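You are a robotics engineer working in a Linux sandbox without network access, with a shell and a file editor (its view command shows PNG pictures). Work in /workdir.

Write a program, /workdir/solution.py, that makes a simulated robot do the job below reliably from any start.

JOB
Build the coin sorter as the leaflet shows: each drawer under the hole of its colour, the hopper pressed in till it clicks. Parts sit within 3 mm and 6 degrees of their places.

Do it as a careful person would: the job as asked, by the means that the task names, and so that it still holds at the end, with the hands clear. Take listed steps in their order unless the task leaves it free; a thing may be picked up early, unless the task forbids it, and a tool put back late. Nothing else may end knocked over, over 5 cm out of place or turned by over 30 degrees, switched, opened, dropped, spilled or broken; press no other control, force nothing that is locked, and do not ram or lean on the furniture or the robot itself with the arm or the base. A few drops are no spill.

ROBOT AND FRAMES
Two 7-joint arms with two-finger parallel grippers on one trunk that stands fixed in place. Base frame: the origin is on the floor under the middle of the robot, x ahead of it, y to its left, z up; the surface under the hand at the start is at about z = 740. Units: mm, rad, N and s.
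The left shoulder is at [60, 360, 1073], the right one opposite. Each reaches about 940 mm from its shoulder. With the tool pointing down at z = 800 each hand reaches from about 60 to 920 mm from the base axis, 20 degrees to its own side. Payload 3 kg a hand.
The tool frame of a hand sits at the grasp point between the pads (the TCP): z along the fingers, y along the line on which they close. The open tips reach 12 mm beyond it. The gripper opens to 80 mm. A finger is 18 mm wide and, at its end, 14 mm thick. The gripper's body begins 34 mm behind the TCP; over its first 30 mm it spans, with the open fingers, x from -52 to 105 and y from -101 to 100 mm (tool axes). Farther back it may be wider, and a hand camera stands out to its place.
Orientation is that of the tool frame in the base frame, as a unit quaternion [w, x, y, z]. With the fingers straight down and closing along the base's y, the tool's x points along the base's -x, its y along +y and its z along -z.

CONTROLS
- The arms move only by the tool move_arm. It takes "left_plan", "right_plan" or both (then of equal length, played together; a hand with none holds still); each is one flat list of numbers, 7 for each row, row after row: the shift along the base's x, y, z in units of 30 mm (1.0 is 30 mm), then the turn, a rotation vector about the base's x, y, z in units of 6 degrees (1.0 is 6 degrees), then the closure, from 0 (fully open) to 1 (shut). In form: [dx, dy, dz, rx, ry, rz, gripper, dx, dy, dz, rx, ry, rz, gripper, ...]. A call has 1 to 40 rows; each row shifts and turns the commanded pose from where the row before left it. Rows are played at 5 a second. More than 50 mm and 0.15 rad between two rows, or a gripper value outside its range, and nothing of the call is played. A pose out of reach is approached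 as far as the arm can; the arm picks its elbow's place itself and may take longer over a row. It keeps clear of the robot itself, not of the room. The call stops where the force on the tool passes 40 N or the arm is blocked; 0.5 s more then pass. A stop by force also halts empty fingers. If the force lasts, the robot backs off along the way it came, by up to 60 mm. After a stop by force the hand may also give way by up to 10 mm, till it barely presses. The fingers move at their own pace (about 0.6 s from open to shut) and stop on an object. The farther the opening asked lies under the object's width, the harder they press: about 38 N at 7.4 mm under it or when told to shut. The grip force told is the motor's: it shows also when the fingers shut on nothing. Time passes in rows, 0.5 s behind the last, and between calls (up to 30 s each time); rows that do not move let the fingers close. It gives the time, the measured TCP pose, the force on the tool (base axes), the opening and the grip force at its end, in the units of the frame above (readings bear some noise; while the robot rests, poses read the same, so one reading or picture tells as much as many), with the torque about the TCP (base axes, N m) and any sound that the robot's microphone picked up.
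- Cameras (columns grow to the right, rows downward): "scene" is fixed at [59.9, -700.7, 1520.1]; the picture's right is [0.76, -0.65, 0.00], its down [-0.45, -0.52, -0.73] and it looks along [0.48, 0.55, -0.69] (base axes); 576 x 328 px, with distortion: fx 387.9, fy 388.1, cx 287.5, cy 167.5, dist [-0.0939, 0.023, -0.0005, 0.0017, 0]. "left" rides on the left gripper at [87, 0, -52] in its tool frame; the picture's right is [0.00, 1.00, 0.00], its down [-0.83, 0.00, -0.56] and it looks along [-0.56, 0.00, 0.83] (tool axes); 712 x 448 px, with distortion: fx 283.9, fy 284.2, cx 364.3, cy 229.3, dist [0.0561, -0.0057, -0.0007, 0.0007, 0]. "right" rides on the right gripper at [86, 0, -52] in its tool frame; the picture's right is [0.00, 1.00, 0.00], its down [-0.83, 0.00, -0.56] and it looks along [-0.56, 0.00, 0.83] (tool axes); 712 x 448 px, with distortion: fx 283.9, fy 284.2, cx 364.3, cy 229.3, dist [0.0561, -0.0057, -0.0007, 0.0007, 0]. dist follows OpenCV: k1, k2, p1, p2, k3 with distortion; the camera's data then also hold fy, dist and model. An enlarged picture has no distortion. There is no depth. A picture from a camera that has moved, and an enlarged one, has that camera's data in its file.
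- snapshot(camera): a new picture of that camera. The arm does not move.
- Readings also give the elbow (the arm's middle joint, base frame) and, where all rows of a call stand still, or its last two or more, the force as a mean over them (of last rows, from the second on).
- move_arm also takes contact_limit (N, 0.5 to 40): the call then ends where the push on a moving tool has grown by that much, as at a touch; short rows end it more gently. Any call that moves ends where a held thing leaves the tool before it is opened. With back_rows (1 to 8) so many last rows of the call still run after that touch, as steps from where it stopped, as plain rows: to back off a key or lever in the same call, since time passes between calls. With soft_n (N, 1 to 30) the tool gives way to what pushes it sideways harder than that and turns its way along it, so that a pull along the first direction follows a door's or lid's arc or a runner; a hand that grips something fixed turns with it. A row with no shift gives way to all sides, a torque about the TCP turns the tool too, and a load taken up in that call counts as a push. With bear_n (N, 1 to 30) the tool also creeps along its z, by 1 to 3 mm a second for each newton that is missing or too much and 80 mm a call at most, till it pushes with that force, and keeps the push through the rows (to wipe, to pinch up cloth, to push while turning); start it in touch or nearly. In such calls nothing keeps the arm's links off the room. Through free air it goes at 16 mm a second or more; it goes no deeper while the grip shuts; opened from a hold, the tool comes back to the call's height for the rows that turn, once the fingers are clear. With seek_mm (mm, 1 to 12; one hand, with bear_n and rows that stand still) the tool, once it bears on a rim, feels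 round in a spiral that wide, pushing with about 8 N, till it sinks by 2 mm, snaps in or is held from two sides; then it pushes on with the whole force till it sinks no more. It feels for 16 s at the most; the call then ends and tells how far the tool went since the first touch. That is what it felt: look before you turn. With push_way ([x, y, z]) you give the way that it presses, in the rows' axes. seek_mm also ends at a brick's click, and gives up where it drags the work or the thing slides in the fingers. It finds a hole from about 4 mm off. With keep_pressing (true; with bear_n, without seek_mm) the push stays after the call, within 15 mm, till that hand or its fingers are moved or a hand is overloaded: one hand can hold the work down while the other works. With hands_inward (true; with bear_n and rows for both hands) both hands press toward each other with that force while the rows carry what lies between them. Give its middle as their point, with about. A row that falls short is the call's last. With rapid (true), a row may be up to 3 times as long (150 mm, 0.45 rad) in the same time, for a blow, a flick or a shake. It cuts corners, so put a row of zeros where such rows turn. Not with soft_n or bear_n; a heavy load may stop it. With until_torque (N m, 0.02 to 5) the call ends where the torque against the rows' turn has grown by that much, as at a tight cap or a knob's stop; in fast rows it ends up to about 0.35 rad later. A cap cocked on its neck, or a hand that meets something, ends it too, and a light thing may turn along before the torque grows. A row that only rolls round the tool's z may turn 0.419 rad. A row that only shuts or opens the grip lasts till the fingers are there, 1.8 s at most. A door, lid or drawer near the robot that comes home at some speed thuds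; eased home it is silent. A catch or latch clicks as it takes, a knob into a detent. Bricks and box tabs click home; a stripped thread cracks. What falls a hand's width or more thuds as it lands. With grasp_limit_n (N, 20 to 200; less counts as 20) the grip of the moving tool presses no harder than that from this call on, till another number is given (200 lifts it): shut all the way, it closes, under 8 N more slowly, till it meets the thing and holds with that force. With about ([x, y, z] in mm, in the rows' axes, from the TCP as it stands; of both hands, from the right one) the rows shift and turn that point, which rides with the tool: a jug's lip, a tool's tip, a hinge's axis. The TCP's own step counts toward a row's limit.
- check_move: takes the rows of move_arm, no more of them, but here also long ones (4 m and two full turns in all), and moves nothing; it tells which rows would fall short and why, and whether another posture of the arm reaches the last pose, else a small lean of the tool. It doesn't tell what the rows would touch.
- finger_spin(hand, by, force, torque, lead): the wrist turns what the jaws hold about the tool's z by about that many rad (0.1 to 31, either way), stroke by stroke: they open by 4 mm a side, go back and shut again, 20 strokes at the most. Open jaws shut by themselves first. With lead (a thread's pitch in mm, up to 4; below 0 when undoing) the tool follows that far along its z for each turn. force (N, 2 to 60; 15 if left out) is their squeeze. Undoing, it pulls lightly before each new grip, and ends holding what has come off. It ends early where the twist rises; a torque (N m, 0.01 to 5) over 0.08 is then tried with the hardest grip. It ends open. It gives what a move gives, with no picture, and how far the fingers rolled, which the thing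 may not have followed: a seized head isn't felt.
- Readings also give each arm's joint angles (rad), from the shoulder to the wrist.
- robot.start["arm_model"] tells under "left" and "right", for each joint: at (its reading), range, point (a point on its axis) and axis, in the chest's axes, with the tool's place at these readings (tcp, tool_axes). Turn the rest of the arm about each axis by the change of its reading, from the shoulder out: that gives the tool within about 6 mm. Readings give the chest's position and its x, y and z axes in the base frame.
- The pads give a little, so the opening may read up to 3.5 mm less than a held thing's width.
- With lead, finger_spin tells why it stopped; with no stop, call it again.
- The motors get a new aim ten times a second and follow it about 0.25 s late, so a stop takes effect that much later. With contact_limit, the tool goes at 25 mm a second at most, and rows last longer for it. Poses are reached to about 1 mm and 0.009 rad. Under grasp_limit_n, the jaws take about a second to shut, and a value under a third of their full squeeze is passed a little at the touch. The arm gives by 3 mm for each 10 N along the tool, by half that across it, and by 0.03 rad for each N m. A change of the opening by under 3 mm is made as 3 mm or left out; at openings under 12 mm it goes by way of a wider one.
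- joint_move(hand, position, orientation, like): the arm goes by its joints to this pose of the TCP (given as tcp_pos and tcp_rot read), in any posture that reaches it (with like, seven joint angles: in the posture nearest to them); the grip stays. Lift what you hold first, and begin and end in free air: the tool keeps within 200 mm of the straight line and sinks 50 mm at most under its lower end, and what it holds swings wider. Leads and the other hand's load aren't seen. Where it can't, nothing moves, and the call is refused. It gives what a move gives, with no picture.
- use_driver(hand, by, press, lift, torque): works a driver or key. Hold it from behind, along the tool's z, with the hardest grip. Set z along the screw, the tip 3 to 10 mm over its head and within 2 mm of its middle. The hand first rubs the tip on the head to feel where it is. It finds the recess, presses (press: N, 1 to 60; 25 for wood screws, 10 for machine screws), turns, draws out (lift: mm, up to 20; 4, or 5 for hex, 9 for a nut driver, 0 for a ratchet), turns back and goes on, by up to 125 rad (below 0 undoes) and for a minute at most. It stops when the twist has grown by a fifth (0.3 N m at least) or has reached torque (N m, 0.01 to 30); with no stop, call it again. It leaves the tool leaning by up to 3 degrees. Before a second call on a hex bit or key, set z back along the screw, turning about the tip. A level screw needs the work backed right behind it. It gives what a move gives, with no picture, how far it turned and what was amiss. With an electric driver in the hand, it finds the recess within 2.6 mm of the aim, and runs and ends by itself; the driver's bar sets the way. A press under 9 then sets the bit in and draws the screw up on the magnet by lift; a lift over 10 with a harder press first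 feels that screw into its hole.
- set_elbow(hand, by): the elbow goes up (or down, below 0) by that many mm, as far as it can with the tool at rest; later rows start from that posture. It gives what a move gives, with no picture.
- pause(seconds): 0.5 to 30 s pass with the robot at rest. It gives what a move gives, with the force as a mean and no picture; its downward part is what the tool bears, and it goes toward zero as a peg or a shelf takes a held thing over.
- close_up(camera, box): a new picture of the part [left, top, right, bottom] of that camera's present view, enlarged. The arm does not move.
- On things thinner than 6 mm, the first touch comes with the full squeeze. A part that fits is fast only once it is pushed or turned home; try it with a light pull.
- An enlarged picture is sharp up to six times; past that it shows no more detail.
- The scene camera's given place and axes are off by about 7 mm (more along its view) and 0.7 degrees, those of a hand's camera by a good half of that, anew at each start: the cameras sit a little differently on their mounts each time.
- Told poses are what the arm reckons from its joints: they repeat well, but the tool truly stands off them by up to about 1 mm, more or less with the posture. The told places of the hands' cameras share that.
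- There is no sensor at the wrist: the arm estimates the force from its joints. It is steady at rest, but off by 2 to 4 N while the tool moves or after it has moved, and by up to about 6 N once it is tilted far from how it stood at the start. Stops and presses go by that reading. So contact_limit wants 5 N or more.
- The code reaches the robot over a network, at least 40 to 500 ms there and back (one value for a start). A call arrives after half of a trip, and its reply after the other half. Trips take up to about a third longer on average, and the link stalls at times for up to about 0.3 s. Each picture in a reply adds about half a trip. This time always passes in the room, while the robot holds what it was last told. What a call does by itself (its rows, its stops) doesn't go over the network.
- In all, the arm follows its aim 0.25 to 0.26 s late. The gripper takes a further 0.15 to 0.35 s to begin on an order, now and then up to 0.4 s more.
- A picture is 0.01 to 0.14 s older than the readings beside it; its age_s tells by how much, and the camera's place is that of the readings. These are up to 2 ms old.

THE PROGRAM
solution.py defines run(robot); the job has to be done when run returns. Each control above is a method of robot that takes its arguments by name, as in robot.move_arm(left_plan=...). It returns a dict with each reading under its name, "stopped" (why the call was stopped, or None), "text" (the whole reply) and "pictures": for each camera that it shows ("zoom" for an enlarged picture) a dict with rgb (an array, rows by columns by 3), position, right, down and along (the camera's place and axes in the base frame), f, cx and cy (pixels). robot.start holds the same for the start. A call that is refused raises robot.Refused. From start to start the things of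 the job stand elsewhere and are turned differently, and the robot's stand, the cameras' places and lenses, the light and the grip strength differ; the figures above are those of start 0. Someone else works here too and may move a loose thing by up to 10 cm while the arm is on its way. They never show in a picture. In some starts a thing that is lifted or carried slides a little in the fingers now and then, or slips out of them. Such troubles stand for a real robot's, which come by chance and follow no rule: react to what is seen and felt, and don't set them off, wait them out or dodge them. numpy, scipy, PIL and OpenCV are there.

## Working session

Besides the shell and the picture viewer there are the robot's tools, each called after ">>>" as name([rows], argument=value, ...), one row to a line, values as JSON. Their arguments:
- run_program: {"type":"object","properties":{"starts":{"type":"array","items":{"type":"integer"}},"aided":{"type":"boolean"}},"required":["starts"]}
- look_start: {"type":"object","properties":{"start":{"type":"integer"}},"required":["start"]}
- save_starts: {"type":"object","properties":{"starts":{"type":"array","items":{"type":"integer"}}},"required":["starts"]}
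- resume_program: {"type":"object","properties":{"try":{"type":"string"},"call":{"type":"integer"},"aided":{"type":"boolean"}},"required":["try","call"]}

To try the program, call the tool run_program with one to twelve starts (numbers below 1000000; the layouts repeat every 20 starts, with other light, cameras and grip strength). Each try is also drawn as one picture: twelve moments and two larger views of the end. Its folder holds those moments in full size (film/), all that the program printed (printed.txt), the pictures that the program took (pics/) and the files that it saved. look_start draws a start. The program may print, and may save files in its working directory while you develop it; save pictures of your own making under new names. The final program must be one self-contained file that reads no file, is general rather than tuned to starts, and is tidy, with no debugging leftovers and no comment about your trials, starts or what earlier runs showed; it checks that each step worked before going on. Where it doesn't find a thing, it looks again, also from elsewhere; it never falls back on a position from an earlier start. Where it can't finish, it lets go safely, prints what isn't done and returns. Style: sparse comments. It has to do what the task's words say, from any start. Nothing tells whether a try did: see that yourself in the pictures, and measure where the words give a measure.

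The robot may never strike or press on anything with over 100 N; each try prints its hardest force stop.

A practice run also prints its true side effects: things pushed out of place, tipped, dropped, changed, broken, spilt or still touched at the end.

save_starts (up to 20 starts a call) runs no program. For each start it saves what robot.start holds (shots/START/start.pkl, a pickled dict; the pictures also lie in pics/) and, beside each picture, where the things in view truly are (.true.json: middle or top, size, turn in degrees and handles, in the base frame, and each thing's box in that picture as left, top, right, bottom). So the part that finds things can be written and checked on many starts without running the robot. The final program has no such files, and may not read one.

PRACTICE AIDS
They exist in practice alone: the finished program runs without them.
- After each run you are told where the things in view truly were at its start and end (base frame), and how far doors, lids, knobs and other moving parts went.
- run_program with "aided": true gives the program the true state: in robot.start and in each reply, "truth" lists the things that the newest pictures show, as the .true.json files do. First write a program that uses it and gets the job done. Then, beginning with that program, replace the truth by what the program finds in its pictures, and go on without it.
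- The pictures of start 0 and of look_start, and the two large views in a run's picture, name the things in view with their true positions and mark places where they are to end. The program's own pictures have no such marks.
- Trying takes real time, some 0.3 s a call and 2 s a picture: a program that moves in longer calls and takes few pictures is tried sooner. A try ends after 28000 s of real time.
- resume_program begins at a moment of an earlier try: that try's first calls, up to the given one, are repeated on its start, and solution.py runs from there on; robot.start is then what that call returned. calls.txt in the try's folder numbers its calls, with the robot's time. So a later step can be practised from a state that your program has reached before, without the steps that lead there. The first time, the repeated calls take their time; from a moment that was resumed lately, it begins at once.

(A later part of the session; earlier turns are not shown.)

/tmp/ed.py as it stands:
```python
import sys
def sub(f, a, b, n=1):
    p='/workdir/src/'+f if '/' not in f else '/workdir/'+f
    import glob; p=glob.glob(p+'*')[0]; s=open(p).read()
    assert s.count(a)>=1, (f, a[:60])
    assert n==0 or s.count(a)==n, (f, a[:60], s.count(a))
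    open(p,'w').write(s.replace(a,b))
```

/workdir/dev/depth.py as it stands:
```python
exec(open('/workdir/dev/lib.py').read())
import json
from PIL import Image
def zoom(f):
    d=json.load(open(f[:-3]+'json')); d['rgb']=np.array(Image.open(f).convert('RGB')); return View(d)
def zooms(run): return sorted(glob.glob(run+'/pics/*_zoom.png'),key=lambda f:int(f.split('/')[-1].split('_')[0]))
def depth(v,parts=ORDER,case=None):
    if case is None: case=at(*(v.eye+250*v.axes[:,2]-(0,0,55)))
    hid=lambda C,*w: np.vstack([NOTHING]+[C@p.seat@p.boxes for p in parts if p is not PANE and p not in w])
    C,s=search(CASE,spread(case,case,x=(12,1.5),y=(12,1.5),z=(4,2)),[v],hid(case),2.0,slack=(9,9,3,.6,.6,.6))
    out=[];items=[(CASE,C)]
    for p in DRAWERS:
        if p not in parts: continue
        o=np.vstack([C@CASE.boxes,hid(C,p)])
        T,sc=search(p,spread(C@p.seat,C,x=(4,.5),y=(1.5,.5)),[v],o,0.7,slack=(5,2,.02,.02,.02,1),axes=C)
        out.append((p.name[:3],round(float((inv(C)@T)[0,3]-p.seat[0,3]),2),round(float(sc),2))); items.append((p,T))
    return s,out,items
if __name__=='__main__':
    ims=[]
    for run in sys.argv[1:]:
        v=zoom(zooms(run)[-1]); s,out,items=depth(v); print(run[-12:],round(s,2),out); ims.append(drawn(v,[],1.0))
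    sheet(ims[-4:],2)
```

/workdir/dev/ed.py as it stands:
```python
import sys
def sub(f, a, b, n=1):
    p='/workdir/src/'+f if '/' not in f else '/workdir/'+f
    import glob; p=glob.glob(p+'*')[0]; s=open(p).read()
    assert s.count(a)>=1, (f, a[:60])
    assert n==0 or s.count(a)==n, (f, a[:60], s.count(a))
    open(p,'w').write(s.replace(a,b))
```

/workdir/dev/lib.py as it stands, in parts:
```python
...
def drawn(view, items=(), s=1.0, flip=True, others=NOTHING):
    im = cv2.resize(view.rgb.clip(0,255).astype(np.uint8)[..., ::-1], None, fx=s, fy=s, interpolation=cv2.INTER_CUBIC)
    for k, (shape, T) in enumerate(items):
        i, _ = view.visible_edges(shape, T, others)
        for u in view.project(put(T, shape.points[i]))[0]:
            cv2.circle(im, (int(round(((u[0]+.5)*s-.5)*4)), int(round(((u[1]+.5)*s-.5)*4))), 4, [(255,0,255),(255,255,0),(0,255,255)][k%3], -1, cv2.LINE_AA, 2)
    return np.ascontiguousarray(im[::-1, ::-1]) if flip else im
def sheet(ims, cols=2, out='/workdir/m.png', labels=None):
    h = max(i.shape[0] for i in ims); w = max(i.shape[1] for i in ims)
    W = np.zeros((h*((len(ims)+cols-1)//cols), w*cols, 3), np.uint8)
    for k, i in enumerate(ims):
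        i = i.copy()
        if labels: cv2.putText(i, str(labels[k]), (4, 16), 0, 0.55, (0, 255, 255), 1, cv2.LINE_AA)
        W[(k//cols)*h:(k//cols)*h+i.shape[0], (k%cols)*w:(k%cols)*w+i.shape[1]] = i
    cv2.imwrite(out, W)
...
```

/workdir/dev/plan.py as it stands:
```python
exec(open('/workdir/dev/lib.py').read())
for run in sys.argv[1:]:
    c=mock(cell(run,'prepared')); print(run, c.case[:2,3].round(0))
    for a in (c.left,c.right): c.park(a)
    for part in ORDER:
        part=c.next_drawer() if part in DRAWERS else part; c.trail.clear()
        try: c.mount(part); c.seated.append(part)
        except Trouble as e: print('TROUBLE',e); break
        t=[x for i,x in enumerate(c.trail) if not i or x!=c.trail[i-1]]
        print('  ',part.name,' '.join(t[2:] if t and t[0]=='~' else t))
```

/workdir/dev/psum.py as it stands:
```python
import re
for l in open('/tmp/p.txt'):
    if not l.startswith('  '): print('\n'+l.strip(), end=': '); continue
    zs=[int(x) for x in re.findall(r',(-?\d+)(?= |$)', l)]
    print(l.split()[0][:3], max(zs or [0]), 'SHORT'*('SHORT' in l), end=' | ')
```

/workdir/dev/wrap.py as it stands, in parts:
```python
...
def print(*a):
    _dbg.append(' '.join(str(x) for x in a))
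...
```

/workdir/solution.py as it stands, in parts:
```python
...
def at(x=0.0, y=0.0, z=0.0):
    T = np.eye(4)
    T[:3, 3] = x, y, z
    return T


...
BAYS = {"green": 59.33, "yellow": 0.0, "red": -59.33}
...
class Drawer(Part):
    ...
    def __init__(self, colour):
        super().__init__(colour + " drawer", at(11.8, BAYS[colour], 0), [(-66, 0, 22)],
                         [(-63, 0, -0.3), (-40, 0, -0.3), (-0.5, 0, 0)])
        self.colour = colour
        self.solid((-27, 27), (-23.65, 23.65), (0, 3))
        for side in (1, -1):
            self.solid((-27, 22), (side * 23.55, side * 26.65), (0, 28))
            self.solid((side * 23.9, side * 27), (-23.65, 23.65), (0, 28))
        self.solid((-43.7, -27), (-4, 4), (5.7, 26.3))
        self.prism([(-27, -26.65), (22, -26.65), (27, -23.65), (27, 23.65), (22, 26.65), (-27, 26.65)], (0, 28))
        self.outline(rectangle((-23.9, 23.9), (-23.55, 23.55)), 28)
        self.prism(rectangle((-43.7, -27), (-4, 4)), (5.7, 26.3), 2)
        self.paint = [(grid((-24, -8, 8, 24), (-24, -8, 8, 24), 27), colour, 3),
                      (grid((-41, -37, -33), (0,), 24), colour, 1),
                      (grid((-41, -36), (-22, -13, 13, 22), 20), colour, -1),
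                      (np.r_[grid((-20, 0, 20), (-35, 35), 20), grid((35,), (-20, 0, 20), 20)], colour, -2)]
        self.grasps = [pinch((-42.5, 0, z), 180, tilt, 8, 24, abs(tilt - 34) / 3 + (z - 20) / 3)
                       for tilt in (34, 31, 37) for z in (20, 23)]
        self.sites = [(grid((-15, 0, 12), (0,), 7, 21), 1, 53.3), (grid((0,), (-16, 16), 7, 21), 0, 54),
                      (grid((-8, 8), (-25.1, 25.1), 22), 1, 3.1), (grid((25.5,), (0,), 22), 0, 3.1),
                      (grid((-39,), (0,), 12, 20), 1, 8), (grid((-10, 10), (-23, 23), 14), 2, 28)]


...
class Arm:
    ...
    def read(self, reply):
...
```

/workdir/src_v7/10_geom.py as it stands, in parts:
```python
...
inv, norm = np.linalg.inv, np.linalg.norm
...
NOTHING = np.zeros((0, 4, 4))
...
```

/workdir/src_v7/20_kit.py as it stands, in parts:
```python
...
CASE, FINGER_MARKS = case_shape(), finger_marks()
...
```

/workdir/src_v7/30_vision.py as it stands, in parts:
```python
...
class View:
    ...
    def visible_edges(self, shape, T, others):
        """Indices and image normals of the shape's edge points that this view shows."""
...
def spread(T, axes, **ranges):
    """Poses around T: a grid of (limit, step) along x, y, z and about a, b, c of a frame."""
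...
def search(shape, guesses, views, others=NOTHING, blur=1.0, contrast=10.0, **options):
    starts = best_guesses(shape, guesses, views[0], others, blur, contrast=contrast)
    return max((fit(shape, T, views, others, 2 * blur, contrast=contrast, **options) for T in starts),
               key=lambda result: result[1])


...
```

```bash
cd /workdir; cat > /tmp/e.py <<'E'
exec(open('/workdir/dev/ed.py').read())
sub('20','''at(11.8, BAYS[colour], 0), [(-66, 0, 22)],
                         [(-63, 0, -0.3), (-40, 0, -0.3), (-0.5, 0, 0)])''','''at(12.1, BAYS[colour], 0), [(-66.3, 0, 22)],
                         [(-63.3, 0, -0.3), (-40, 0, -0.3), (0.6, 0, 0)])''')
E
python3 /tmp/e.py; export OMP_NUM_THREADS=1 OPENBLAS_NUM_THREADS=1; (timeout 200 python3 dev/mc.py 400 420 > /tmp/mc1.txt & timeout 200 python3 dev/plan.py $(cat dev/layouts) > /tmp/p.txt; wait); python3 dev/psum.py | tail -17;  grep -c " ok " /tmp/mc1.txt; wc -l /tmp/mc1.txt; grep -hE "FAIL|CRASH|TROUBLE" /tmp/mc1.txt | cut -c1-400; cat src/*.py > solution.py; cp solution.py dev/final_v8.py; python3 -m py_compile solution.py && echo compiled
```

```text
029_start20 [ 597. -149.]: sho 65  | tal 55  | ram 119  | pan 118  | red 46  | yel 47  | gre 47  | lid 123  | hop 125  | 
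032_start102 [647. -49.]: sho 66  | tal 55  | ram 119  | pan 118  | yel 47  | red 46  | gre 46  | lid 123  | hop 125  | 
029_start23 [697. -49.]: sho 64  | tal 56  | ram 119  | pan 118  | red 89  | yel 47  | gre 72  | lid 123  | hop 125  | 
032_start104 [647. -99.]: sho 41  | tal 55  | ram 144  | pan 118  | gre 89  | red 47  | yel 46  | lid 123  | hop 125  | 
032_start105 [546. -99.]: sho 66  | tal 55  | ram 169 SHORT | pan 118  | red 46  | yel 88  | gre 46  | lid 208  | hop 125  | 
031_start66 [747. -99.]: sho 42  | tal 56  | ram 124  | pan 146  | gre 47  | red 47  | yel 47  | lid 123  | hop 125  | 
031_start27 [ 747. -149.]: sho 41  | tal 56  | ram 119  | pan 118  | red 46  | yel 89  | gre 63  | lid 123  | hop 125  | 
032_start108 [648.   1.]: sho 41  | tal 56  | ram 119  | pan 118  | red 47  | yel 47  | gre 46  | lid 123  | hop 125  | 
031_start69 [547. -50.]: sho 41  | tal 56  | ram 119  | pan 118  | yel 87  | red 47  | gre 47  | lid 186  | hop 125  | 
032_start110 [697. -49.]: sho 65  | tal 55  | ram 119  | pan 118  | gre 46  | yel 47  | red 46  | lid 123  | hop 125  | 
033_start112 [546. -99.]: sho 66  | tal 56  | ram 119  | pan 118  | gre 72  | yel 89  | red 47  | lid 253  | hop 125  | 
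027_start53 [ 647. -150.]: sho 41  | tal 55  | ram 119  | pan 118  | yel 46  | red 47  | gre 46  | lid 179  | hop 125  | 
031_start35 [ 647. -149.]: sho 41  | tal 55  | ram 119  | pan 118  | yel 89  | gre 47  | red 47  | lid 123  | hop 125  | 
026_start36 [ 597. -148.]: sho 64  | tal 55  | ram 119  | pan 118  | red 64  | gre 46  | yel 46  | lid 123  | hop 125  | 
033_start117 [747. -99.]: sho 41  | tal 55  | ram 119  | pan 118  | yel 63  | red 46  | gre 46  | lid 123  | hop 125  | 
031_start39 [697.   1.]: sho 66  | tal 56  | ram 121  | pan 118  | yel 47  | gre 47  | red 46  | lid 123  | hop 125  | 6
6 /tmp/mc1.txt
compiled
```

```bash
cd /workdir; cat /tmp/mc1.txt | cut -c1-200; tail -1 /tmp/mc2.txt | cut -c1-100; export OMP_NUM_THREADS=1 OPENBLAS_NUM_THREADS=1; cat > /tmp/h.py <<'E'
import faulthandler,sys; faulthandler.dump_traceback_later(45,exit=True)
exec(open('/workdir/dev/mc.py').read())
E
python3 /tmp/h.py 406 407 2>&1 | cut -c1-200 | head -30 & python3 /tmp/h.py 316 317 2>&1 | cut -c1-200 | head -30; wait
```

```text
400 [ 697. -149.] ok 9  ['lay green drawer']
401 [647. -49.] ok 10  ['lay yellow drawer', 'lay green drawer']
402 [697. -99.] ok 8  ['lay yellow drawer']
403 [ 697. -149.] ok 8  ['lay red drawer']
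404 [747. -99.] ok 8  ['lay red drawer']
405 [597.   1.] ok 7  []
315 [697.   1.] ok 9  ['lay red drawer']
Timeout (0:00:45)!
Thread 0x00007ff3a5544780 (most recent call first):
  File "<string>", line 28 in at
  File "<string>", line 11 in layout
  File "<string>", line 22 in <module>
  File "/tmp/h.py", line 2 in <module>
Timeout (0:00:45)!
Thread 0x00007f3a81b4b780 (most recent call first):
  File "<string>", line 109 in clearance
  File "<string>", line 13 in layout
  File "<string>", line 22 in <module>
  File "/tmp/h.py", line 2 in <module>
```

>>> run_program(starts=[322,323,324,328,330,331,334,336,338,339])

```text
start 322: the program ran to its end; ended at 844 s after 526 calls; force stops 0; side effects: none; picture: runs/046_start322/film.png
truly, at the start (base frame, mm): tall divider middle [693.0, 116.0, 792.0], turned -90.0 degrees; short divider middle [608.0, 116.0, 784.0], turned -90.0 degrees; coin ramp middle [567.0, 277.0, 754.0], turned -61.0 degrees; front pane middle [713.0, -311.0, 786.0], turned -90.0 degrees; yellow coin drawer middle [484.0, 31.0, 761.0], turned -90.0 degrees; red coin drawer middle [485.0, -49.0, 761.0], turned -90.0 degrees; green coin drawer middle [444.0, -176.0, 761.0], turned 58.0 degrees; sorter lid middle [604.0, -311.0, 782.0], turned -90.0 degrees; coin hopper middle [464.0, -275.0, 762.0], turned -5.0 degrees; sorter case middle [647.0, -49.0, 806.0], turned -90.0 degrees; sorter kit board middle [588.0, -49.0, 753.0], turned -90.0 degrees; sorter leaflet middle [923.0, -83.0, 873.0], turned -84.0 degrees
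truly, at the end (base frame, mm): tall divider middle [661.0, -19.0, 791.0], turned 0.0 degrees; short divider middle [661.0, -79.0, 783.0], turned 0.0 degrees; coin ramp middle [661.0, -51.0, 825.0], turned -90.0 degrees; front pane middle [632.0, -49.0, 826.0], turned -90.0 degrees; yellow coin drawer middle [651.0, -49.0, 771.0], turned -90.0 degrees; red coin drawer middle [651.0, -108.0, 771.0], turned -90.0 degrees; green coin drawer middle [651.0, 11.0, 771.0], turned -90.0 degrees; sorter lid middle [659.0, -48.0, 890.0], turned -90.0 degrees; coin hopper middle [660.0, 12.0, 880.0], turned 2.0 degrees

start 323: the program ran to its end; ended at 1127 s after 714 calls; force stops 0; side effects: none; picture: runs/046_start323/film.png
truly, at the start (base frame, mm): tall divider middle [743.0, 116.0, 792.0], turned -90.0 degrees; short divider middle [658.0, 116.0, 784.0], turned -90.0 degrees; coin ramp middle [622.0, 212.0, 754.0], turned -26.0 degrees; front pane middle [763.0, -311.0, 786.0], turned -90.0 degrees; yellow coin drawer middle [532.0, 81.0, 761.0], turned -176.0 degrees; red coin drawer middle [597.0, -49.0, 761.0], turned 94.0 degrees; green coin drawer middle [471.0, -18.0, 759.0], turned -161.0 degrees; sorter lid middle [668.0, -294.0, 782.0], turned -99.0 degrees; coin hopper middle [524.0, -301.0, 762.0], turned -82.0 degrees; sorter case middle [697.0, -49.0, 806.0], turned -90.0 degrees; sorter kit board middle [638.0, -49.0, 753.0], turned -90.0 degrees; sorter leaflet middle [951.0, -137.0, 873.0], turned -78.0 degrees
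truly, at the end (base frame, mm): tall divider middle [715.0, -19.0, 791.0], turned -1.0 degrees; short divider middle [715.0, -79.0, 783.0], turned 0.0 degrees; coin ramp middle [715.0, -52.0, 825.0], turned -90.0 degrees; front pane middle [686.0, -50.0, 826.0], turned -90.0 degrees; yellow coin drawer middle [705.0, -49.0, 771.0], turned -90.0 degrees; red coin drawer middle [705.0, -108.0, 771.0], turned -90.0 degrees; green coin drawer middle [704.0, 11.0, 771.0], turned -90.0 degrees; sorter lid middle [713.0, -49.0, 890.0], turned -90.0 degrees; coin hopper middle [715.0, 11.0, 880.0], turned -83.0 degrees

start 324: the program ran to its end; ended at 780 s after 592 calls; force stops 0; side effects: none; picture: runs/046_start324/film.png
truly, at the start (base frame, mm): tall divider middle [693.0, 66.0, 792.0], turned -90.0 degrees; short divider middle [608.0, 66.0, 784.0], turned -90.0 degrees; coin ramp middle [635.0, 215.0, 754.0], turned 110.0 degrees; front pane middle [713.0, -361.0, 786.0], turned -90.0 degrees; yellow coin drawer middle [513.0, 16.0, 761.0], turned 81.0 degrees; red coin drawer middle [485.0, -99.0, 761.0], turned -90.0 degrees; green coin drawer middle [518.0, -192.0, 761.0], turned 7.0 degrees; sorter lid middle [628.0, -354.0, 782.0], turned -102.0 degrees; coin hopper middle [498.0, -342.0, 762.0], turned -41.0 degrees; sorter kit board middle [588.0, -99.0, 753.0], turned -90.0 degrees; sorter case middle [647.0, -99.0, 806.0], turned -90.0 degrees
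truly, at the end (base frame, mm): tall divider middle [676.0, -68.0, 791.0], turned 0.0 degrees; short divider middle [676.0, -128.0, 783.0], turned 0.0 degrees; coin ramp middle [676.0, -100.0, 825.0], turned -89.0 degrees; front pane middle [647.0, -99.0, 826.0], turned -89.0 degrees; yellow coin drawer middle [666.0, -99.0, 771.0], turned -89.0 degrees; red coin drawer middle [667.0, -158.0, 771.0], turned -89.0 degrees; green coin drawer middle [665.0, -39.0, 771.0], turned -89.0 degrees; sorter lid middle [674.0, -98.0, 890.0], turned -89.0 degrees; coin hopper middle [675.0, -38.0, 880.0], turned -39.0 degrees

start 328: the program ran to its end; ended at 781 s after 537 calls; force stops 0; side effects: none; picture: runs/046_start328/film.png
truly, at the start (base frame, mm): tall divider middle [693.0, 166.0, 792.0], turned -90.0 degrees; short divider middle [608.0, 166.0, 784.0], turned -90.0 degrees; coin ramp middle [652.0, 293.0, 754.0], turned -104.0 degrees; front pane middle [713.0, -261.0, 786.0], turned -90.0 degrees; yellow coin drawer middle [548.0, 115.0, 761.0], turned 17.0 degrees; red coin drawer middle [484.0, 1.0, 761.0], turned -90.0 degrees; green coin drawer middle [500.0, -89.0, 761.0], turned -54.0 degrees; sorter lid middle [604.0, -261.0, 782.0], turned -90.0 degrees; coin hopper middle [462.0, -269.0, 762.0], turned -96.0 degrees; sorter case middle [647.0, 1.0, 806.0], turned -90.0 degrees; sorter kit board middle [588.0, 1.0, 753.0], turned -90.0 degrees; sorter leaflet middle [907.0, 78.0, 873.0], turned -92.0 degrees
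truly, at the end (base frame, mm): tall divider middle [660.0, 31.0, 791.0], turned 0.0 degrees; short divider middle [660.0, -29.0, 783.0], turned 0.0 degrees; coin ramp middle [660.0, -1.0, 825.0], turned -90.0 degrees; front pane middle [631.0, 1.0, 826.0], turned -90.0 degrees; yellow coin drawer middle [651.0, 1.0, 771.0], turned -90.0 degrees; red coin drawer middle [651.0, -58.0, 771.0], turned -90.0 degrees; green coin drawer middle [651.0, 61.0, 771.0], turned -90.0 degrees; sorter lid middle [659.0, 1.0, 890.0], turned -90.0 degrees; coin hopper middle [661.0, 61.0, 880.0], turned -97.0 degrees

start 330: the program ran to its end; ended at 917 s after 685 calls; force stops 0; side effects: none; picture: runs/046_start330/film.png
truly, at the start (base frame, mm): tall divider middle [743.0, 116.0, 792.0], turned -90.0 degrees; short divider middle [658.0, 116.0, 784.0], turned -90.0 degrees; coin ramp middle [533.0, 283.0, 754.0], turned -92.0 degrees; front pane middle [763.0, -311.0, 786.0], turned -90.0 degrees; yellow coin drawer middle [563.0, 70.0, 761.0], turned 112.0 degrees; red coin drawer middle [540.0, -81.0, 761.0], turned 88.0 degrees; green coin drawer middle [564.0, -366.0, 761.0], turned 117.0 degrees; sorter lid middle [654.0, -311.0, 782.0], turned -90.0 degrees; coin hopper middle [510.0, -219.0, 762.0], turned 2.0 degrees; sorter kit board middle [638.0, -49.0, 753.0], turned -90.0 degrees; sorter case middle [697.0, -49.0, 806.0], turned -90.0 degrees
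truly, at the end (base frame, mm): tall divider middle [711.0, -19.0, 791.0], turned 0.0 degrees; short divider middle [711.0, -78.0, 783.0], turned 0.0 degrees; coin ramp middle [711.0, -51.0, 825.0], turned -90.0 degrees; front pane middle [682.0, -49.0, 826.0], turned -90.0 degrees; yellow coin drawer middle [701.0, -49.0, 771.0], turned -90.0 degrees; red coin drawer middle [701.0, -109.0, 771.0], turned -90.0 degrees; green coin drawer middle [702.0, 10.0, 771.0], turned -90.0 degrees; sorter lid middle [710.0, -49.0, 890.0], turned -90.0 degrees; coin hopper middle [712.0, 11.0, 880.0], turned 8.0 degrees

start 331: the program ran to its end; ended at 706 s after 536 calls; force stops 0; side effects: none; picture: runs/046_start331/film.png
truly, at the start (base frame, mm): tall divider middle [693.0, 166.0, 792.0], turned -90.0 degrees; short divider middle [608.0, 166.0, 784.0], turned -90.0 degrees; coin ramp middle [517.0, 209.0, 763.0], turned 92.0 degrees; front pane middle [713.0, -261.0, 786.0], turned -90.0 degrees; yellow coin drawer middle [484.0, 81.0, 761.0], turned -90.0 degrees; red coin drawer middle [484.0, 1.0, 761.0], turned -90.0 degrees; green coin drawer middle [531.0, -107.0, 761.0], turned -114.0 degrees; sorter lid middle [614.0, -280.0, 782.0], turned 94.0 degrees; coin hopper middle [468.0, -240.0, 762.0], turned -142.0 degrees; sorter case middle [647.0, 1.0, 806.0], turned -90.0 degrees; sorter kit board middle [588.0, 1.0, 753.0], turned -90.0 degrees
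truly, at the end (base frame, mm): tall divider middle [660.0, 31.0, 791.0], turned 0.0 degrees; short divider middle [660.0, -29.0, 783.0], turned 0.0 degrees; coin ramp middle [661.0, -1.0, 825.0], turned -90.0 degrees; front pane middle [631.0, 1.0, 826.0], turned -90.0 degrees; yellow coin drawer middle [650.0, 1.0, 771.0], turned -89.0 degrees; red coin drawer middle [650.0, -58.0, 771.0], turned -90.0 degrees; green coin drawer middle [649.0, 61.0, 771.0], turned -90.0 degrees; sorter lid middle [659.0, 1.0, 890.0], turned -90.0 degrees; coin hopper middle [660.0, 61.0, 880.0], turned -137.0 degrees

start 334: the program ran to its end; ended at 810 s after 603 calls; force stops 0; side effects: none; picture: runs/046_start334/film.png
truly, at the start (base frame, mm): tall divider middle [693.0, 116.0, 792.0], turned -90.0 degrees; short divider middle [608.0, 116.0, 784.0], turned -90.0 degrees; coin ramp middle [674.0, 247.0, 754.0], turned 64.0 degrees; front pane middle [713.0, -311.0, 786.0], turned -90.0 degrees; yellow coin drawer middle [530.0, 57.0, 761.0], turned 73.0 degrees; red coin drawer middle [522.0, -73.0, 761.0], turned 96.0 degrees; green coin drawer middle [426.0, -137.0, 760.0], turned -148.0 degrees; sorter lid middle [586.0, -329.0, 781.0], turned -6.0 degrees; coin hopper middle [486.0, -232.0, 762.0], turned 14.0 degrees; sorter case middle [647.0, -49.0, 806.0], turned -90.0 degrees; sorter kit board middle [588.0, -49.0, 753.0], turned -90.0 degrees
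truly, at the end (base frame, mm): tall divider middle [661.0, -18.0, 791.0], turned 0.0 degrees; short divider middle [661.0, -78.0, 783.0], turned 0.0 degrees; coin ramp middle [661.0, -50.0, 825.0], turned -90.0 degrees; front pane middle [631.0, -47.0, 826.0], turned -90.0 degrees; yellow coin drawer middle [651.0, -48.0, 771.0], turned -90.0 degrees; red coin drawer middle [651.0, -107.0, 771.0], turned -90.0 degrees; green coin drawer middle [651.0, 10.0, 771.0], turned -90.0 degrees; sorter lid middle [659.0, -48.0, 890.0], turned -90.0 degrees; coin hopper middle [661.0, 12.0, 880.0], turned 10.0 degrees

start 336: the program ran to its end; ended at 765 s after 568 calls; force stops 0; side effects: none; picture: runs/046_start336/film.png
truly, at the start (base frame, mm): tall divider middle [643.0, 16.0, 792.0], turned -90.0 degrees; short divider middle [558.0, 16.0, 784.0], turned -90.0 degrees; coin ramp middle [529.0, 104.0, 754.0], turned -19.0 degrees; front pane middle [663.0, -411.0, 786.0], turned -90.0 degrees; yellow coin drawer middle [489.0, -19.0, 761.0], turned 49.0 degrees; red coin drawer middle [458.0, -154.0, 761.0], turned 179.0 degrees; green coin drawer middle [379.0, -257.0, 761.0], turned 164.0 degrees; sorter lid middle [554.0, -411.0, 782.0], turned -90.0 degrees; coin hopper middle [477.0, -358.0, 762.0], turned 90.0 degrees; sorter case middle [597.0, -149.0, 806.0], turned -90.0 degrees; sorter kit board middle [538.0, -149.0, 753.0], turned -90.0 degrees; sorter leaflet middle [832.0, -98.0, 873.0], turned -90.0 degrees
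truly, at the end (base frame, mm): tall divider middle [610.0, -119.0, 791.0], turned 0.0 degrees; short divider middle [610.0, -179.0, 783.0], turned 0.0 degrees; coin ramp middle [610.0, -151.0, 825.0], turned -90.0 degrees; front pane middle [582.0, -150.0, 826.0], turned -90.0 degrees; yellow coin drawer middle [600.0, -149.0, 771.0], turned -90.0 degrees; red coin drawer middle [601.0, -209.0, 771.0], turned -90.0 degrees; green coin drawer middle [601.0, -89.0, 771.0], turned -90.0 degrees; sorter lid middle [609.0, -149.0, 890.0], turned -90.0 degrees; coin hopper middle [610.0, -89.0, 880.0], turned 90.0 degrees

start 338: the program ran to its end; ended at 782 s after 551 calls; force stops 0; side effects: none; picture: runs/046_start338/film.png
truly, at the start (base frame, mm): tall divider middle [643.0, 166.0, 792.0], turned -90.0 degrees; short divider middle [558.0, 166.0, 784.0], turned -90.0 degrees; coin ramp middle [438.0, 182.0, 761.0], turned 9.0 degrees; front pane middle [663.0, -261.0, 786.0], turned -90.0 degrees; yellow coin drawer middle [434.0, 81.0, 761.0], turned -90.0 degrees; red coin drawer middle [434.0, 1.0, 761.0], turned -90.0 degrees; green coin drawer middle [381.0, -81.0, 761.0], turned 104.0 degrees; sorter lid middle [551.0, -281.0, 782.0], turned 75.0 degrees; coin hopper middle [426.0, -270.0, 762.0], turned -139.0 degrees; sorter case middle [597.0, 1.0, 806.0], turned -90.0 degrees; sorter kit board middle [538.0, 1.0, 753.0], turned -90.0 degrees; sorter leaflet middle [843.0, 126.0, 873.0], turned -90.0 degrees
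truly, at the end (base frame, mm): tall divider middle [610.0, 31.0, 791.0], turned 0.0 degrees; short divider middle [610.0, -29.0, 783.0], turned 0.0 degrees; coin ramp middle [611.0, -1.0, 825.0], turned -90.0 degrees; front pane middle [582.0, 2.0, 826.0], turned -90.0 degrees; yellow coin drawer middle [600.0, 1.0, 771.0], turned -90.0 degrees; red coin drawer middle [601.0, -59.0, 771.0], turned -90.0 degrees; green coin drawer middle [599.0, 61.0, 771.0], turned -90.0 degrees; sorter lid middle [609.0, 0.0, 890.0], turned -90.0 degrees; coin hopper middle [611.0, 60.0, 880.0], turned -141.0 degrees

start 339: the program ran to its end; ended at 795 s after 535 calls; force stops 0; side effects: none; picture: runs/046_start339/film.png
truly, at the start (base frame, mm): tall divider middle [743.0, 166.0, 792.0], turned -90.0 degrees; short divider middle [658.0, 166.0, 784.0], turned -90.0 degrees; coin ramp middle [538.0, 332.0, 759.0], turned 109.0 degrees; front pane middle [763.0, -261.0, 786.0], turned -90.0 degrees; yellow coin drawer middle [534.0, 81.0, 761.0], turned -90.0 degrees; red coin drawer middle [534.0, 1.0, 761.0], turned -90.0 degrees; green coin drawer middle [582.0, -106.0, 761.0], turned 137.0 degrees; sorter lid middle [654.0, -261.0, 782.0], turned -90.0 degrees; coin hopper middle [548.0, -251.0, 762.0], turned 167.0 degrees; sorter case middle [697.0, 1.0, 806.0], turned -90.0 degrees; sorter kit board middle [638.0, 1.0, 753.0], turned -90.0 degrees; sorter leaflet middle [958.0, -21.0, 873.0], turned -85.0 degrees
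truly, at the end (base frame, mm): tall divider middle [710.0, 32.0, 791.0], turned 0.0 degrees; short divider middle [711.0, -28.0, 783.0], turned 0.0 degrees; coin ramp middle [711.0, 0.0, 825.0], turned -90.0 degrees; front pane middle [682.0, 1.0, 826.0], turned -90.0 degrees; yellow coin drawer middle [701.0, 1.0, 771.0], turned -90.0 degrees; red coin drawer middle [701.0, -57.0, 771.0], turned -90.0 degrees; green coin drawer middle [701.0, 62.0, 771.0], turned -90.0 degrees; sorter lid middle [709.0, 2.0, 890.0], turned -90.0 degrees; coin hopper middle [710.0, 62.0, 880.0], turned 178.0 degrees
```

```bash
cd /workdir; for d in runs/046_*; do echo -n "$(cat $d/printed.txt | head -3)"; done; export OMP_NUM_THREADS=1 OPENBLAS_NUM_THREADS=1; python3 dev/depth.py runs/046_start3{22,28,30,31,34,36,38,39,23,24}; cp m.png m2.png; cat > /tmp/z.py <<'E'
exec(open('/workdir/dev/depth.py').read().split("if __name__")[0])
run=sys.argv[1]; cx,cy=map(float,sys.argv[2:4]); C0=at(cx,cy,757.3)
calls=[l.split() for l in open(run+'/calls.txt')]; ups=[c for c in calls if c[-1]=='close_up']
Z=zooms(run); print(len(ups),len(Z))
for c,f in zip(ups,Z):
    v=zoom(f); p=v.eye-C0[:3,3]
    if len(v.visible_edges(CASE,C0,NOTHING)[0])>150 and norm(p)>150:
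        C,s=search(CASE,spread(at(8)@C0,C0,x=(22,2),y=(10,2),z=(6,3)),[v],NOTHING,2.0,slack=(9,9,3,.6,.6,.6))
        if s>0.5: print(c[0],c[1],f.split('/')[-1],p.round(),(C-C0)[:3,3].round(1),round(s,2))
E
python3 /tmp/z.py runs/046_start324 647 -99 > /tmp/a.txt & python3 /tmp/z.py runs/046_start323 697 -49 > /tmp/b.txt; wait; cat /tmp/a.txt /tmp/b.txt
```

```text
046_start322 0.96 [('gre', 0.53, 0.65), ('yel', 0.05, 0.75), ('red', 0.55, 0.77)]
046_start328 0.7 [('gre', 2.2, 0.48), ('yel', 1.75, 0.65), ('red', 2.42, 0.45)]
046_start330 0.83 [('gre', 0.51, 0.63), ('yel', 0.27, 0.73), ('red', 0.66, 0.77)]
046_start331 0.83 [('gre', 0.62, 0.54), ('yel', -0.12, 0.63), ('red', 0.65, 0.67)]
046_start334 0.91 [('gre', 0.3, 0.66), ('yel', 0.25, 0.8), ('red', 0.37, 0.71)]
046_start336 0.78 [('gre', 0.19, 0.62), ('yel', -0.92, 0.64), ('red', 0.5, 0.66)]
046_start338 0.96 [('gre', 0.39, 0.52), ('yel', -1.02, 0.75), ('red', 0.45, 0.62)]
046_start339 0.88 [('gre', 0.55, 0.68), ('yel', 0.56, 0.68), ('red', 0.87, 0.64)]
046_start323 0.89 [('gre', 0.54, 0.57), ('yel', -0.47, 0.74), ('red', 0.28, 0.8)]
046_start324 0.94 [('gre', 0.47, 0.65), ('yel', 0.2, 0.77), ('red', 0.46, 0.73)]
111 111
4 4.4 004_zoom.png [-278. -196.  313.] [2.  1.6 2. ] 0.88
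7 7.8 008_zoom.png [-143.   38.  404.] [ 1.6  1.7 -1.4] 0.97
10 10.3 011_zoom.png [-92.  -0. 364.] [1.2 2.4 2.2] 0.91
13 13.2 015_zoom.png [-187.   -0.  228.] [0.8 2.2 2.3] 0.93
16 17.6 019_zoom.png [ -45. -123.  316.] [-2.4  2.2  1.9] 0.96
19 22.5 022_zoom.png [ -2.   1. 307.] [-2.8 -2.7  1.2] 0.98
22 27.2 026_zoom.png [-137. -230.  300.] [2.1 1.2 0.9] 0.85
25 35.2 030_zoom.png [-136.   -1.  300.] [0.7 1.4 1.8] 0.79
32 47.5 039_zoom.png [-90.   0. 363.] [ 2.7  5.5 -0.7] 0.9
35 50.9 042_zoom.png [-185.    2.  228.] [ 3.5  5.3 -0.5] 0.89
38 55.2 046_zoom.png [-44. 124. 317.] [6.  0.6 0.1] 0.86
41 59.3 050_zoom.png [  1.   1. 307.] [ 0.  -4.3 -1.2] 0.98
44 64.5 054_zoom.png [-134.  250.  300.] [ 1.5  6.3 -0.4] 0.93
63 87.0 077_zoom.png [ -32. -275.  240.] [-3.3 -0.2  3. ] 0.94
70 99.6 086_zoom.png [-79. -29. 197.] [ 1.5 -4.  -2. ] 0.83
72 100.9 088_zoom.png [ -32. -274.  240.] [-3.4 -0.2  2.9] 0.85
79 109.0 096_zoom.png [-16. -27. 195.] [ 1.7 -3.9 -1.8] 0.83
81 110.3 098_zoom.png [ -32. -274.  240.] [-3.4 -0.3  3.1] 0.8
88 119.8 106_zoom.png [-13. -28. 147.] [ 1.9 -3.5 -1.8] 0.81
90 121.0 109_zoom.png [ -32. -274.  240.] [-3.6 -0.4  3.1] 0.65
96 133.8 116_zoom.png [-170.   71.  225.] [ 5.2  4.2 -0.6] 0.83
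117 158.7 140_zoom.png [ -33. -215.  264.] [-3.7  0.1  3.1] 0.95
125 172.3 150_zoom.png [-79.  31. 228.] [ 1.1 -3.6 -1.8] 0.76
127 173.6 152_zoom.png [ -32. -214.  264.] [-3.7  0.2  3. ] 0.97
134 181.7 160_zoom.png [-16.  32. 228.] [ 1.1 -3.6 -1.1] 0.77
136 183.0 162_zoom.png [ -32. -214.  264.] [-3.6  0.   3.2] 0.89
143 193.9 170_zoom.png [-15.  31. 163.] [ 1.6 -3.5 -1.3] 0.79
145 195.1 172_zoom.png [ -32. -214.  264.] [-3.6  0.1  2.7] 0.74
151 208.1 179_zoom.png [-170.   70.  224.] [ 4.8  4.  -0.5] 0.78
183 248.0 214_zoom.png [-77. 121. 246.] [ 5.2 -0.2 -0.9] 0.55
197 263.7 229_zoom.png [ -4. 119. 196.] [ 5.4 -0.2 -1. ] 0.56
206 276.5 239_zoom.png [-171.   70.  224.] [ 4.8  4.  -0.7] 0.78
225 302.0 259_zoom.png [-334.  131.  311.] [6.  3.7 0.6] 0.84
229 307.0 264_zoom.png [-57. -86. 236.] [-3.8  1.1  1.6] 0.8
231 308.3 266_zoom.png [-334.  131.  312.] [5.8 3.9 0.5] 0.83
238 315.2 273_zoom.png [-18. -88. 234.] [-3.5  1.2  1.8] 0.75
240 316.4 275_zoom.png [-334.  131.  312.] [5.8 3.7 0.5] 0.79
247 328.9 283_zoom.png [-16. -87. 150.] [-3.4  1.4  0.8] 0.65
249 330.2 285_zoom.png [-334.  131.  312.] [ 6.4  3.3 -0.4] 0.62
255 340.9 292_zoom.png [-172.  -69.  225.] [-0.7  2.7  1.9] 0.82
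259 346.1 296_zoom.png [-150.  -94.  257.] [0.4 0.9 1.7] 0.72
290 383.8 329_zoom.png [-54.  59. 139.] [-3.  -3.   0.9] 0.56
293 386.4 332_zoom.png [-63.  59. 142.] [-3.1 -2.8  0.9] 0.54
307 409.4 347_zoom.png [-172.  -69.  225.] [-0.   2.4  2.3] 0.79
311 414.4 351_zoom.png [-184.   -1.  257.] [1.3 1.2 0.4] 0.77
335 440.2 376_zoom.png [-54. -60. 137.] [13.2 -2.6  0.6] 0.65
356 474.1 399_zoom.png [-156.  -70.  225.] [15.5  2.9  2. ] 0.78
361 484.2 404_zoom.png [-140.  117.  257.] [17.5  5.1 -1.9] 0.58
395 529.1 440_zoom.png [-152.  240.  257.] [16.3  7.8  0.7] 0.57
421 562.9 467_zoom.png [-179.  -77.  235.] [15.6  3.   2. ] 0.8
426 571.8 472_zoom.png [-167.  240.  283.] [17.2  5.7 -1.4] 0.54
429 575.0 475_zoom.png [-269.  161.  232.] [16.2  6.2 -1.2] 0.72
470 635.5 518_zoom.png [-155.   69.  222.] [21.   4.6 -0.8] 0.7
475 645.0 523_zoom.png [ -23. -248.  256.] [18.5  1.   2.6] 0.9
522 699.3 572_zoom.png [-157.  -69.  224.] [15.9  2.9  1.4] 0.5
526 704.4 576_zoom.png [-154. -243.  262.] [16.7 -1.2  3.6] 0.53
129 129
4 5.4 005_zoom.png [-191. -189.  315.] [-5.6 -1.6 -2.4] 0.99
7 9.6 008_zoom.png [-191.  -11.  404.] [-5.4 -1.3 -3.6] 0.94
10 13.3 012_zoom.png [-92.   0. 362.] [-6.  -1.5  0. ] 0.92
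13 17.2 016_zoom.png [-186.    1.  227.] [-4.7 -1.6 -3.1] 0.92
16 22.2 019_zoom.png [ -44. -122.  316.] [-0.6 -6.4 -1.4] 0.94
19 28.4 024_zoom.png [ -1.  -0. 307.] [6.2 1.  1.5] 0.98
22 34.2 028_zoom.png [-134. -231.  299.] [-5.8 -2.3  0.8] 0.79
25 42.9 032_zoom.png [-136.   -0.  300.] [-5.8 -1.6 -1. ] 0.87
29 51.6 037_zoom.png [-404.  518.  435.] [-3.9 -5.4  0.8] 0.83
32 57.4 041_zoom.png [-188.   -1.  227.] [-1.5 -6.4 -1.1] 0.89
35 63.0 045_zoom.png [-46. 122. 316.] [-6.9 -1.   0.6] 0.85
38 69.3 049_zoom.png [ -2.  -1. 306.] [0.7 5.1 0.4] 0.98
41 76.9 053_zoom.png [ -97. -115.  306.] [ 2.9 -5.3 -0.9] 0.87
44 81.7 057_zoom.png [-136.  250.  300.] [-2.8 -5.4  0.8] 0.89
63 110.5 080_zoom.png [ -33. -275.  241.] [ 1.8 -5.2 -4. ] 0.96
70 125.1 089_zoom.png [-81. -29. 196.] [0.4 4.8 0.6] 0.82
72 127.0 091_zoom.png [ -33. -275.  241.] [ 1.8 -5.3 -3.9] 0.81
75 130.6 095_zoom.png [-91. -30. 199.] [0.6 5.  0.6] 0.77
77 132.4 097_zoom.png [ -33. -275.  241.] [ 1.8 -5.3 -3.8] 0.84
84 142.5 105_zoom.png [-25. -30. 198.] [0.9 4.7 0.4] 0.83
86 144.3 107_zoom.png [ -33. -275.  241.] [ 1.9 -5.4 -3.9] 0.78
93 156.0 116_zoom.png [-24. -31. 149.] [1.3 4.1 0.4] 0.57
95 157.9 118_zoom.png [ -33. -275.  241.] [ 1.7 -5.9 -3.6] 0.67
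101 172.9 125_zoom.png [-171.   69.  225.] [-3.5 -5.8 -1.3] 0.83
122 203.5 149_zoom.png [ -32. -214.  264.] [ 2.2 -5.2 -4. ] 0.96
131 220.4 159_zoom.png [-82.  28. 228.] [0.6 4.8 0.8] 0.71
133 222.3 161_zoom.png [ -32. -214.  264.] [ 2.2 -5.1 -4. ] 0.97
140 232.2 169_zoom.png [-16.  30. 228.] [0.8 4.6 0.8] 0.75
142 234.0 171_zoom.png [ -32. -214.  264.] [ 2.2 -5.1 -3.9] 0.9
149 246.8 179_zoom.png [-16.  29. 163.] [1.1 4.5 0.3] 0.7
151 248.6 181_zoom.png [ -32. -214.  264.] [ 2.3 -5.4 -4.3] 0.7
157 263.9 188_zoom.png [-172.   69.  224.] [-3.4 -6.3 -1.2] 0.78
161 270.2 193_zoom.png [-96. 258. 246.] [-2.4 -5.1  1.1] 0.86
187 305.2 221_zoom.png [-79. 120. 248.] [-6.7  0.7 -0.1] 0.54
208 334.2 244_zoom.png [ -5. 116. 166.] [-6.4  0.2 -0.4] 0.5
213 343.0 249_zoom.png [-173.   69.  224.] [-3.5 -6.1 -1.5] 0.75
232 374.8 270_zoom.png [-230.  173.  319.] [-5.6 -5.1 -2. ] 0.8
237 382.7 275_zoom.png [-56. -87. 235.] [ 1.9 -5.6 -2.3] 0.75
239 384.5 277_zoom.png [-230.  173.  319.] [-5.7 -5.1 -1.8] 0.73
246 393.4 285_zoom.png [-14. -89. 233.] [ 2.2 -5.5 -1.9] 0.75
248 395.3 287_zoom.png [-230.  173.  319.] [-5.8 -5.1 -1.7] 0.76
255 409.7 294_zoom.png [-15. -88. 151.] [ 2.3 -4.8 -2.3] 0.66
257 411.6 296_zoom.png [-230.  173.  319.] [-6.2 -4.5 -0.8] 0.57
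263 423.5 303_zoom.png [-171.  -68.  225.] [-3.6 -3.4 -3.6] 0.79
293 476.3 335_zoom.png [-55.  58. 138.] [ 0.1  5.2 -0.1] 0.51
296 479.3 338_zoom.png [-60.  58. 141.] [0.4 5.2 0.1] 0.51
311 506.7 354_zoom.png [-173.   69.  224.] [-3.3 -5.9 -1.3] 0.74
316 518.6 360_zoom.png [-122.   -1.  256.] [-5.4 -1.9 -1. ] 0.65
356 578.5 402_zoom.png [-142. -168.  257.] [-5.6 -2.4  1.2] 0.67
394 637.7 442_zoom.png [-172.  -69.  224.] [-3.1 -3.3 -3.6] 0.77
434 702.1 483_zoom.png [-71.  -1. 156.] [ 5.4  4.9 -0.2] 0.5
437 705.2 487_zoom.png [-74.  -1. 157.] [5.5 4.6 0. ] 0.51
451 728.8 501_zoom.png [-76.  -1. 156.] [ 5.5  4.7 -0.1] 0.5
454 732.0 504_zoom.png [-72.  -0. 157.] [5.5 4.7 0.1] 0.5
488 785.5 540_zoom.png [-68.  -1. 156.] [ 5.2  4.6 -0.2] 0.52
556 894.4 610_zoom.png [-186.  -76.  233.] [ 1.8 -4.3 -4.2] 0.78
560 899.9 614_zoom.png [-135. -168.  258.] [ 0.4 -1.7 -1.4] 0.65
595 956.0 650_zoom.png [-166.  -69.  224.] [ 1.9 -4.4 -3.7] 0.74
643 1026.6 700_zoom.png [-165.  -68.  224.] [ 1.8 -4.6 -3.2] 0.51
713 1122.8 771_zoom.png [-164.  -68.  224.] [ 1.1 -4.2 -3.3] 0.51
```

View /workdir/m2.png

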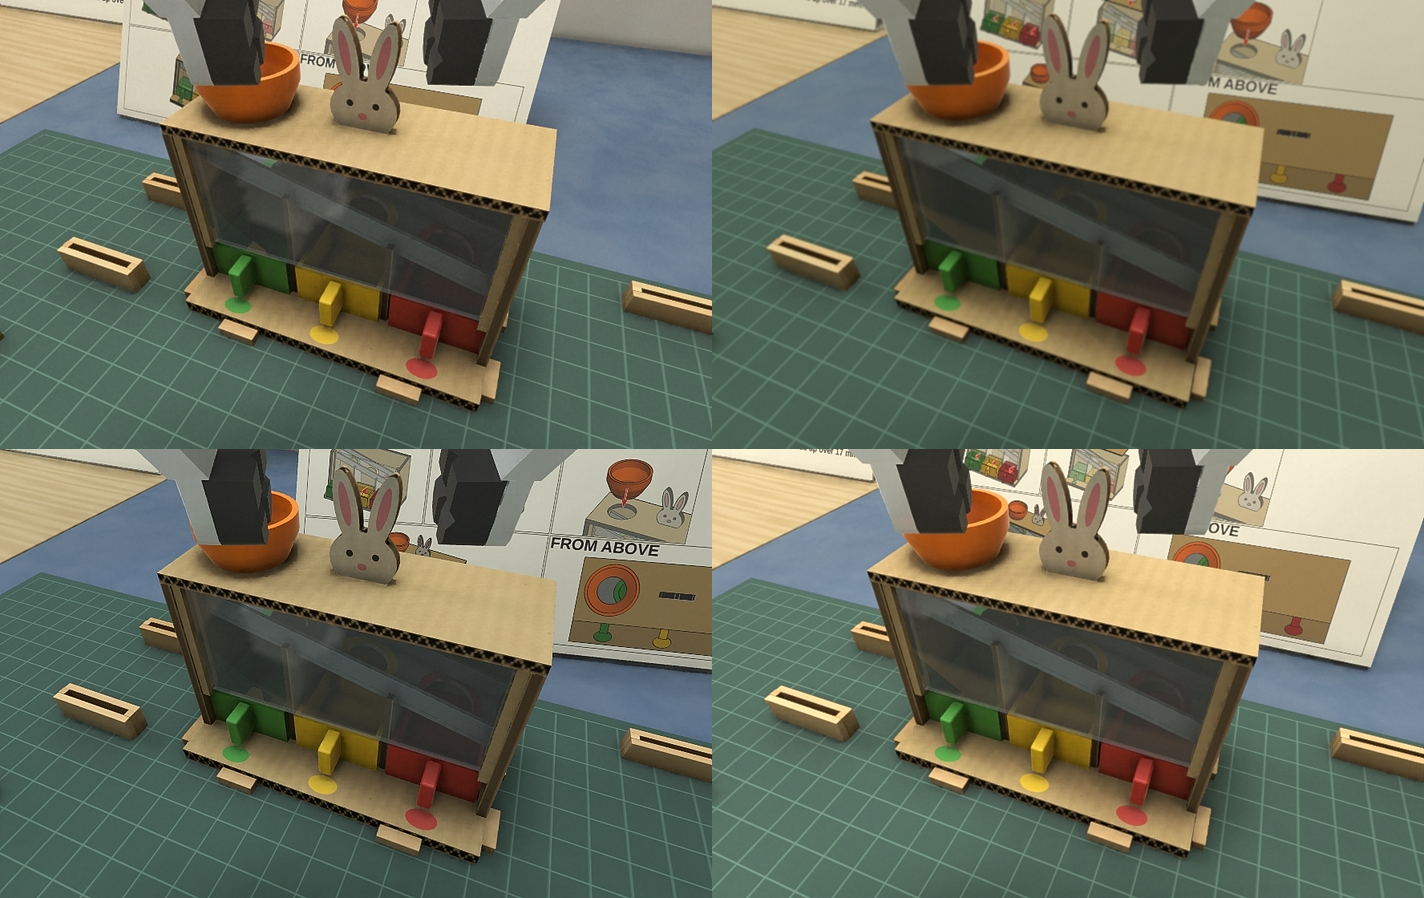

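```bash
cd /workdir; sed -n 308,357p runs/046_start324/calls.txt | awk '{printf "%s:%s:%s  ",$1,$2,$4}'; echo; cat > /tmp/w.py <<'E'
exec(open('/workdir/dev/depth.py').read().split("if __name__")[0])
run=sys.argv[1]; a,b=map(int,sys.argv[2:4])
calls=[l.split() for l in open(run+'/calls.txt')]; ups=[c for c in calls if c[-1]=='close_up']
ims=[];L=[]
for c,f in zip(ups,zooms(run)):
    if a<=int(c[0])<=b:
        v=zoom(f); print(c,f.split('/')[-1],v.eye,v.axes[:,2],round(v.f)); ims.append(drawn(v,[],0.7)); L.append(c[0]+' '+c[1])
sheet(ims,3,labels=L)
E
python3 /tmp/w.py runs/046_start324 308 357
```

```text
308:411.4:move_arm  309:413.2:move_arm  310:414.3:pause  311:414.4:close_up  312:415.6:pause  313:415.6:close_up  314:417.3:move_arm  315:418.4:pause  316:418.6:close_up  317:420.8:move_arm  318:424.2:joint_move  319:425.3:pause  320:425.4:close_up  321:428.4:move_arm  322:429.2:move_arm  323:429.9:move_arm  324:431.0:pause  325:431.1:close_up  326:432.7:move_arm  327:433.9:move_arm  328:434.6:move_arm  329:435.8:move_arm  330:436.7:move_arm  331:437.5:move_arm  332:438.3:move_arm  333:439.1:move_arm  334:440.1:pause  335:440.2:close_up  336:445.8:move_arm  337:447.0:move_arm  338:448.0:move_arm  339:448.8:move_arm  340:449.9:pause  341:449.9:close_up  342:451.1:move_arm  343:451.8:move_arm  344:452.6:move_arm  345:453.4:move_arm  346:456.0:move_arm  347:458.6:move_arm  348:462.5:move_arm  349:463.7:pause  350:463.8:close_up  351:465.2:move_arm  352:467.0:move_arm  353:468.0:move_arm  354:473.0:move_arm  355:474.0:pause  356:474.1:close_up  357:477.1:move_arm  
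['311', '414.4', 's', 'close_up'] 351_zoom.png [ 463.3  -99.7 1013.9] [ 0.1  0.  -1. ] 294
['313', '415.6', 's', 'close_up'] 353_zoom.png [ 463.3  -99.7 1013.9] [ 0.1  0.  -1. ] 955
['316', '418.6', 's', 'close_up'] 356_zoom.png [343.6 -98.8 947. ] [ 0.62 -0.   -0.79] 942
['320', '425.4', 's', 'close_up'] 361_zoom.png [492.4 -98.8 913.4] [-0. -0. -1.] 659
['325', '431.1', 's', 'close_up'] 366_zoom.png [492.1 -99.1 863. ] [-0. -0. -1.] 461
['335', '440.2', 's', 'close_up'] 376_zoom.png [ 593.1 -159.   894.6] [-0.01  0.   -1.  ] 294
['341', '449.9', 's', 'close_up'] 383_zoom.png [ 579.6 -158.8  916.8] [ 0.27  0.   -0.96] 321
['350', '463.8', 's', 'close_up'] 392_zoom.png [ 646.3 -158.3  894.1] [ 0.27 -0.   -0.96] 294
['356', '474.1', 's', 'close_up'] 399_zoom.png [ 491.4 -169.   982.5] [ 0.69  0.28 -0.67] 486
```

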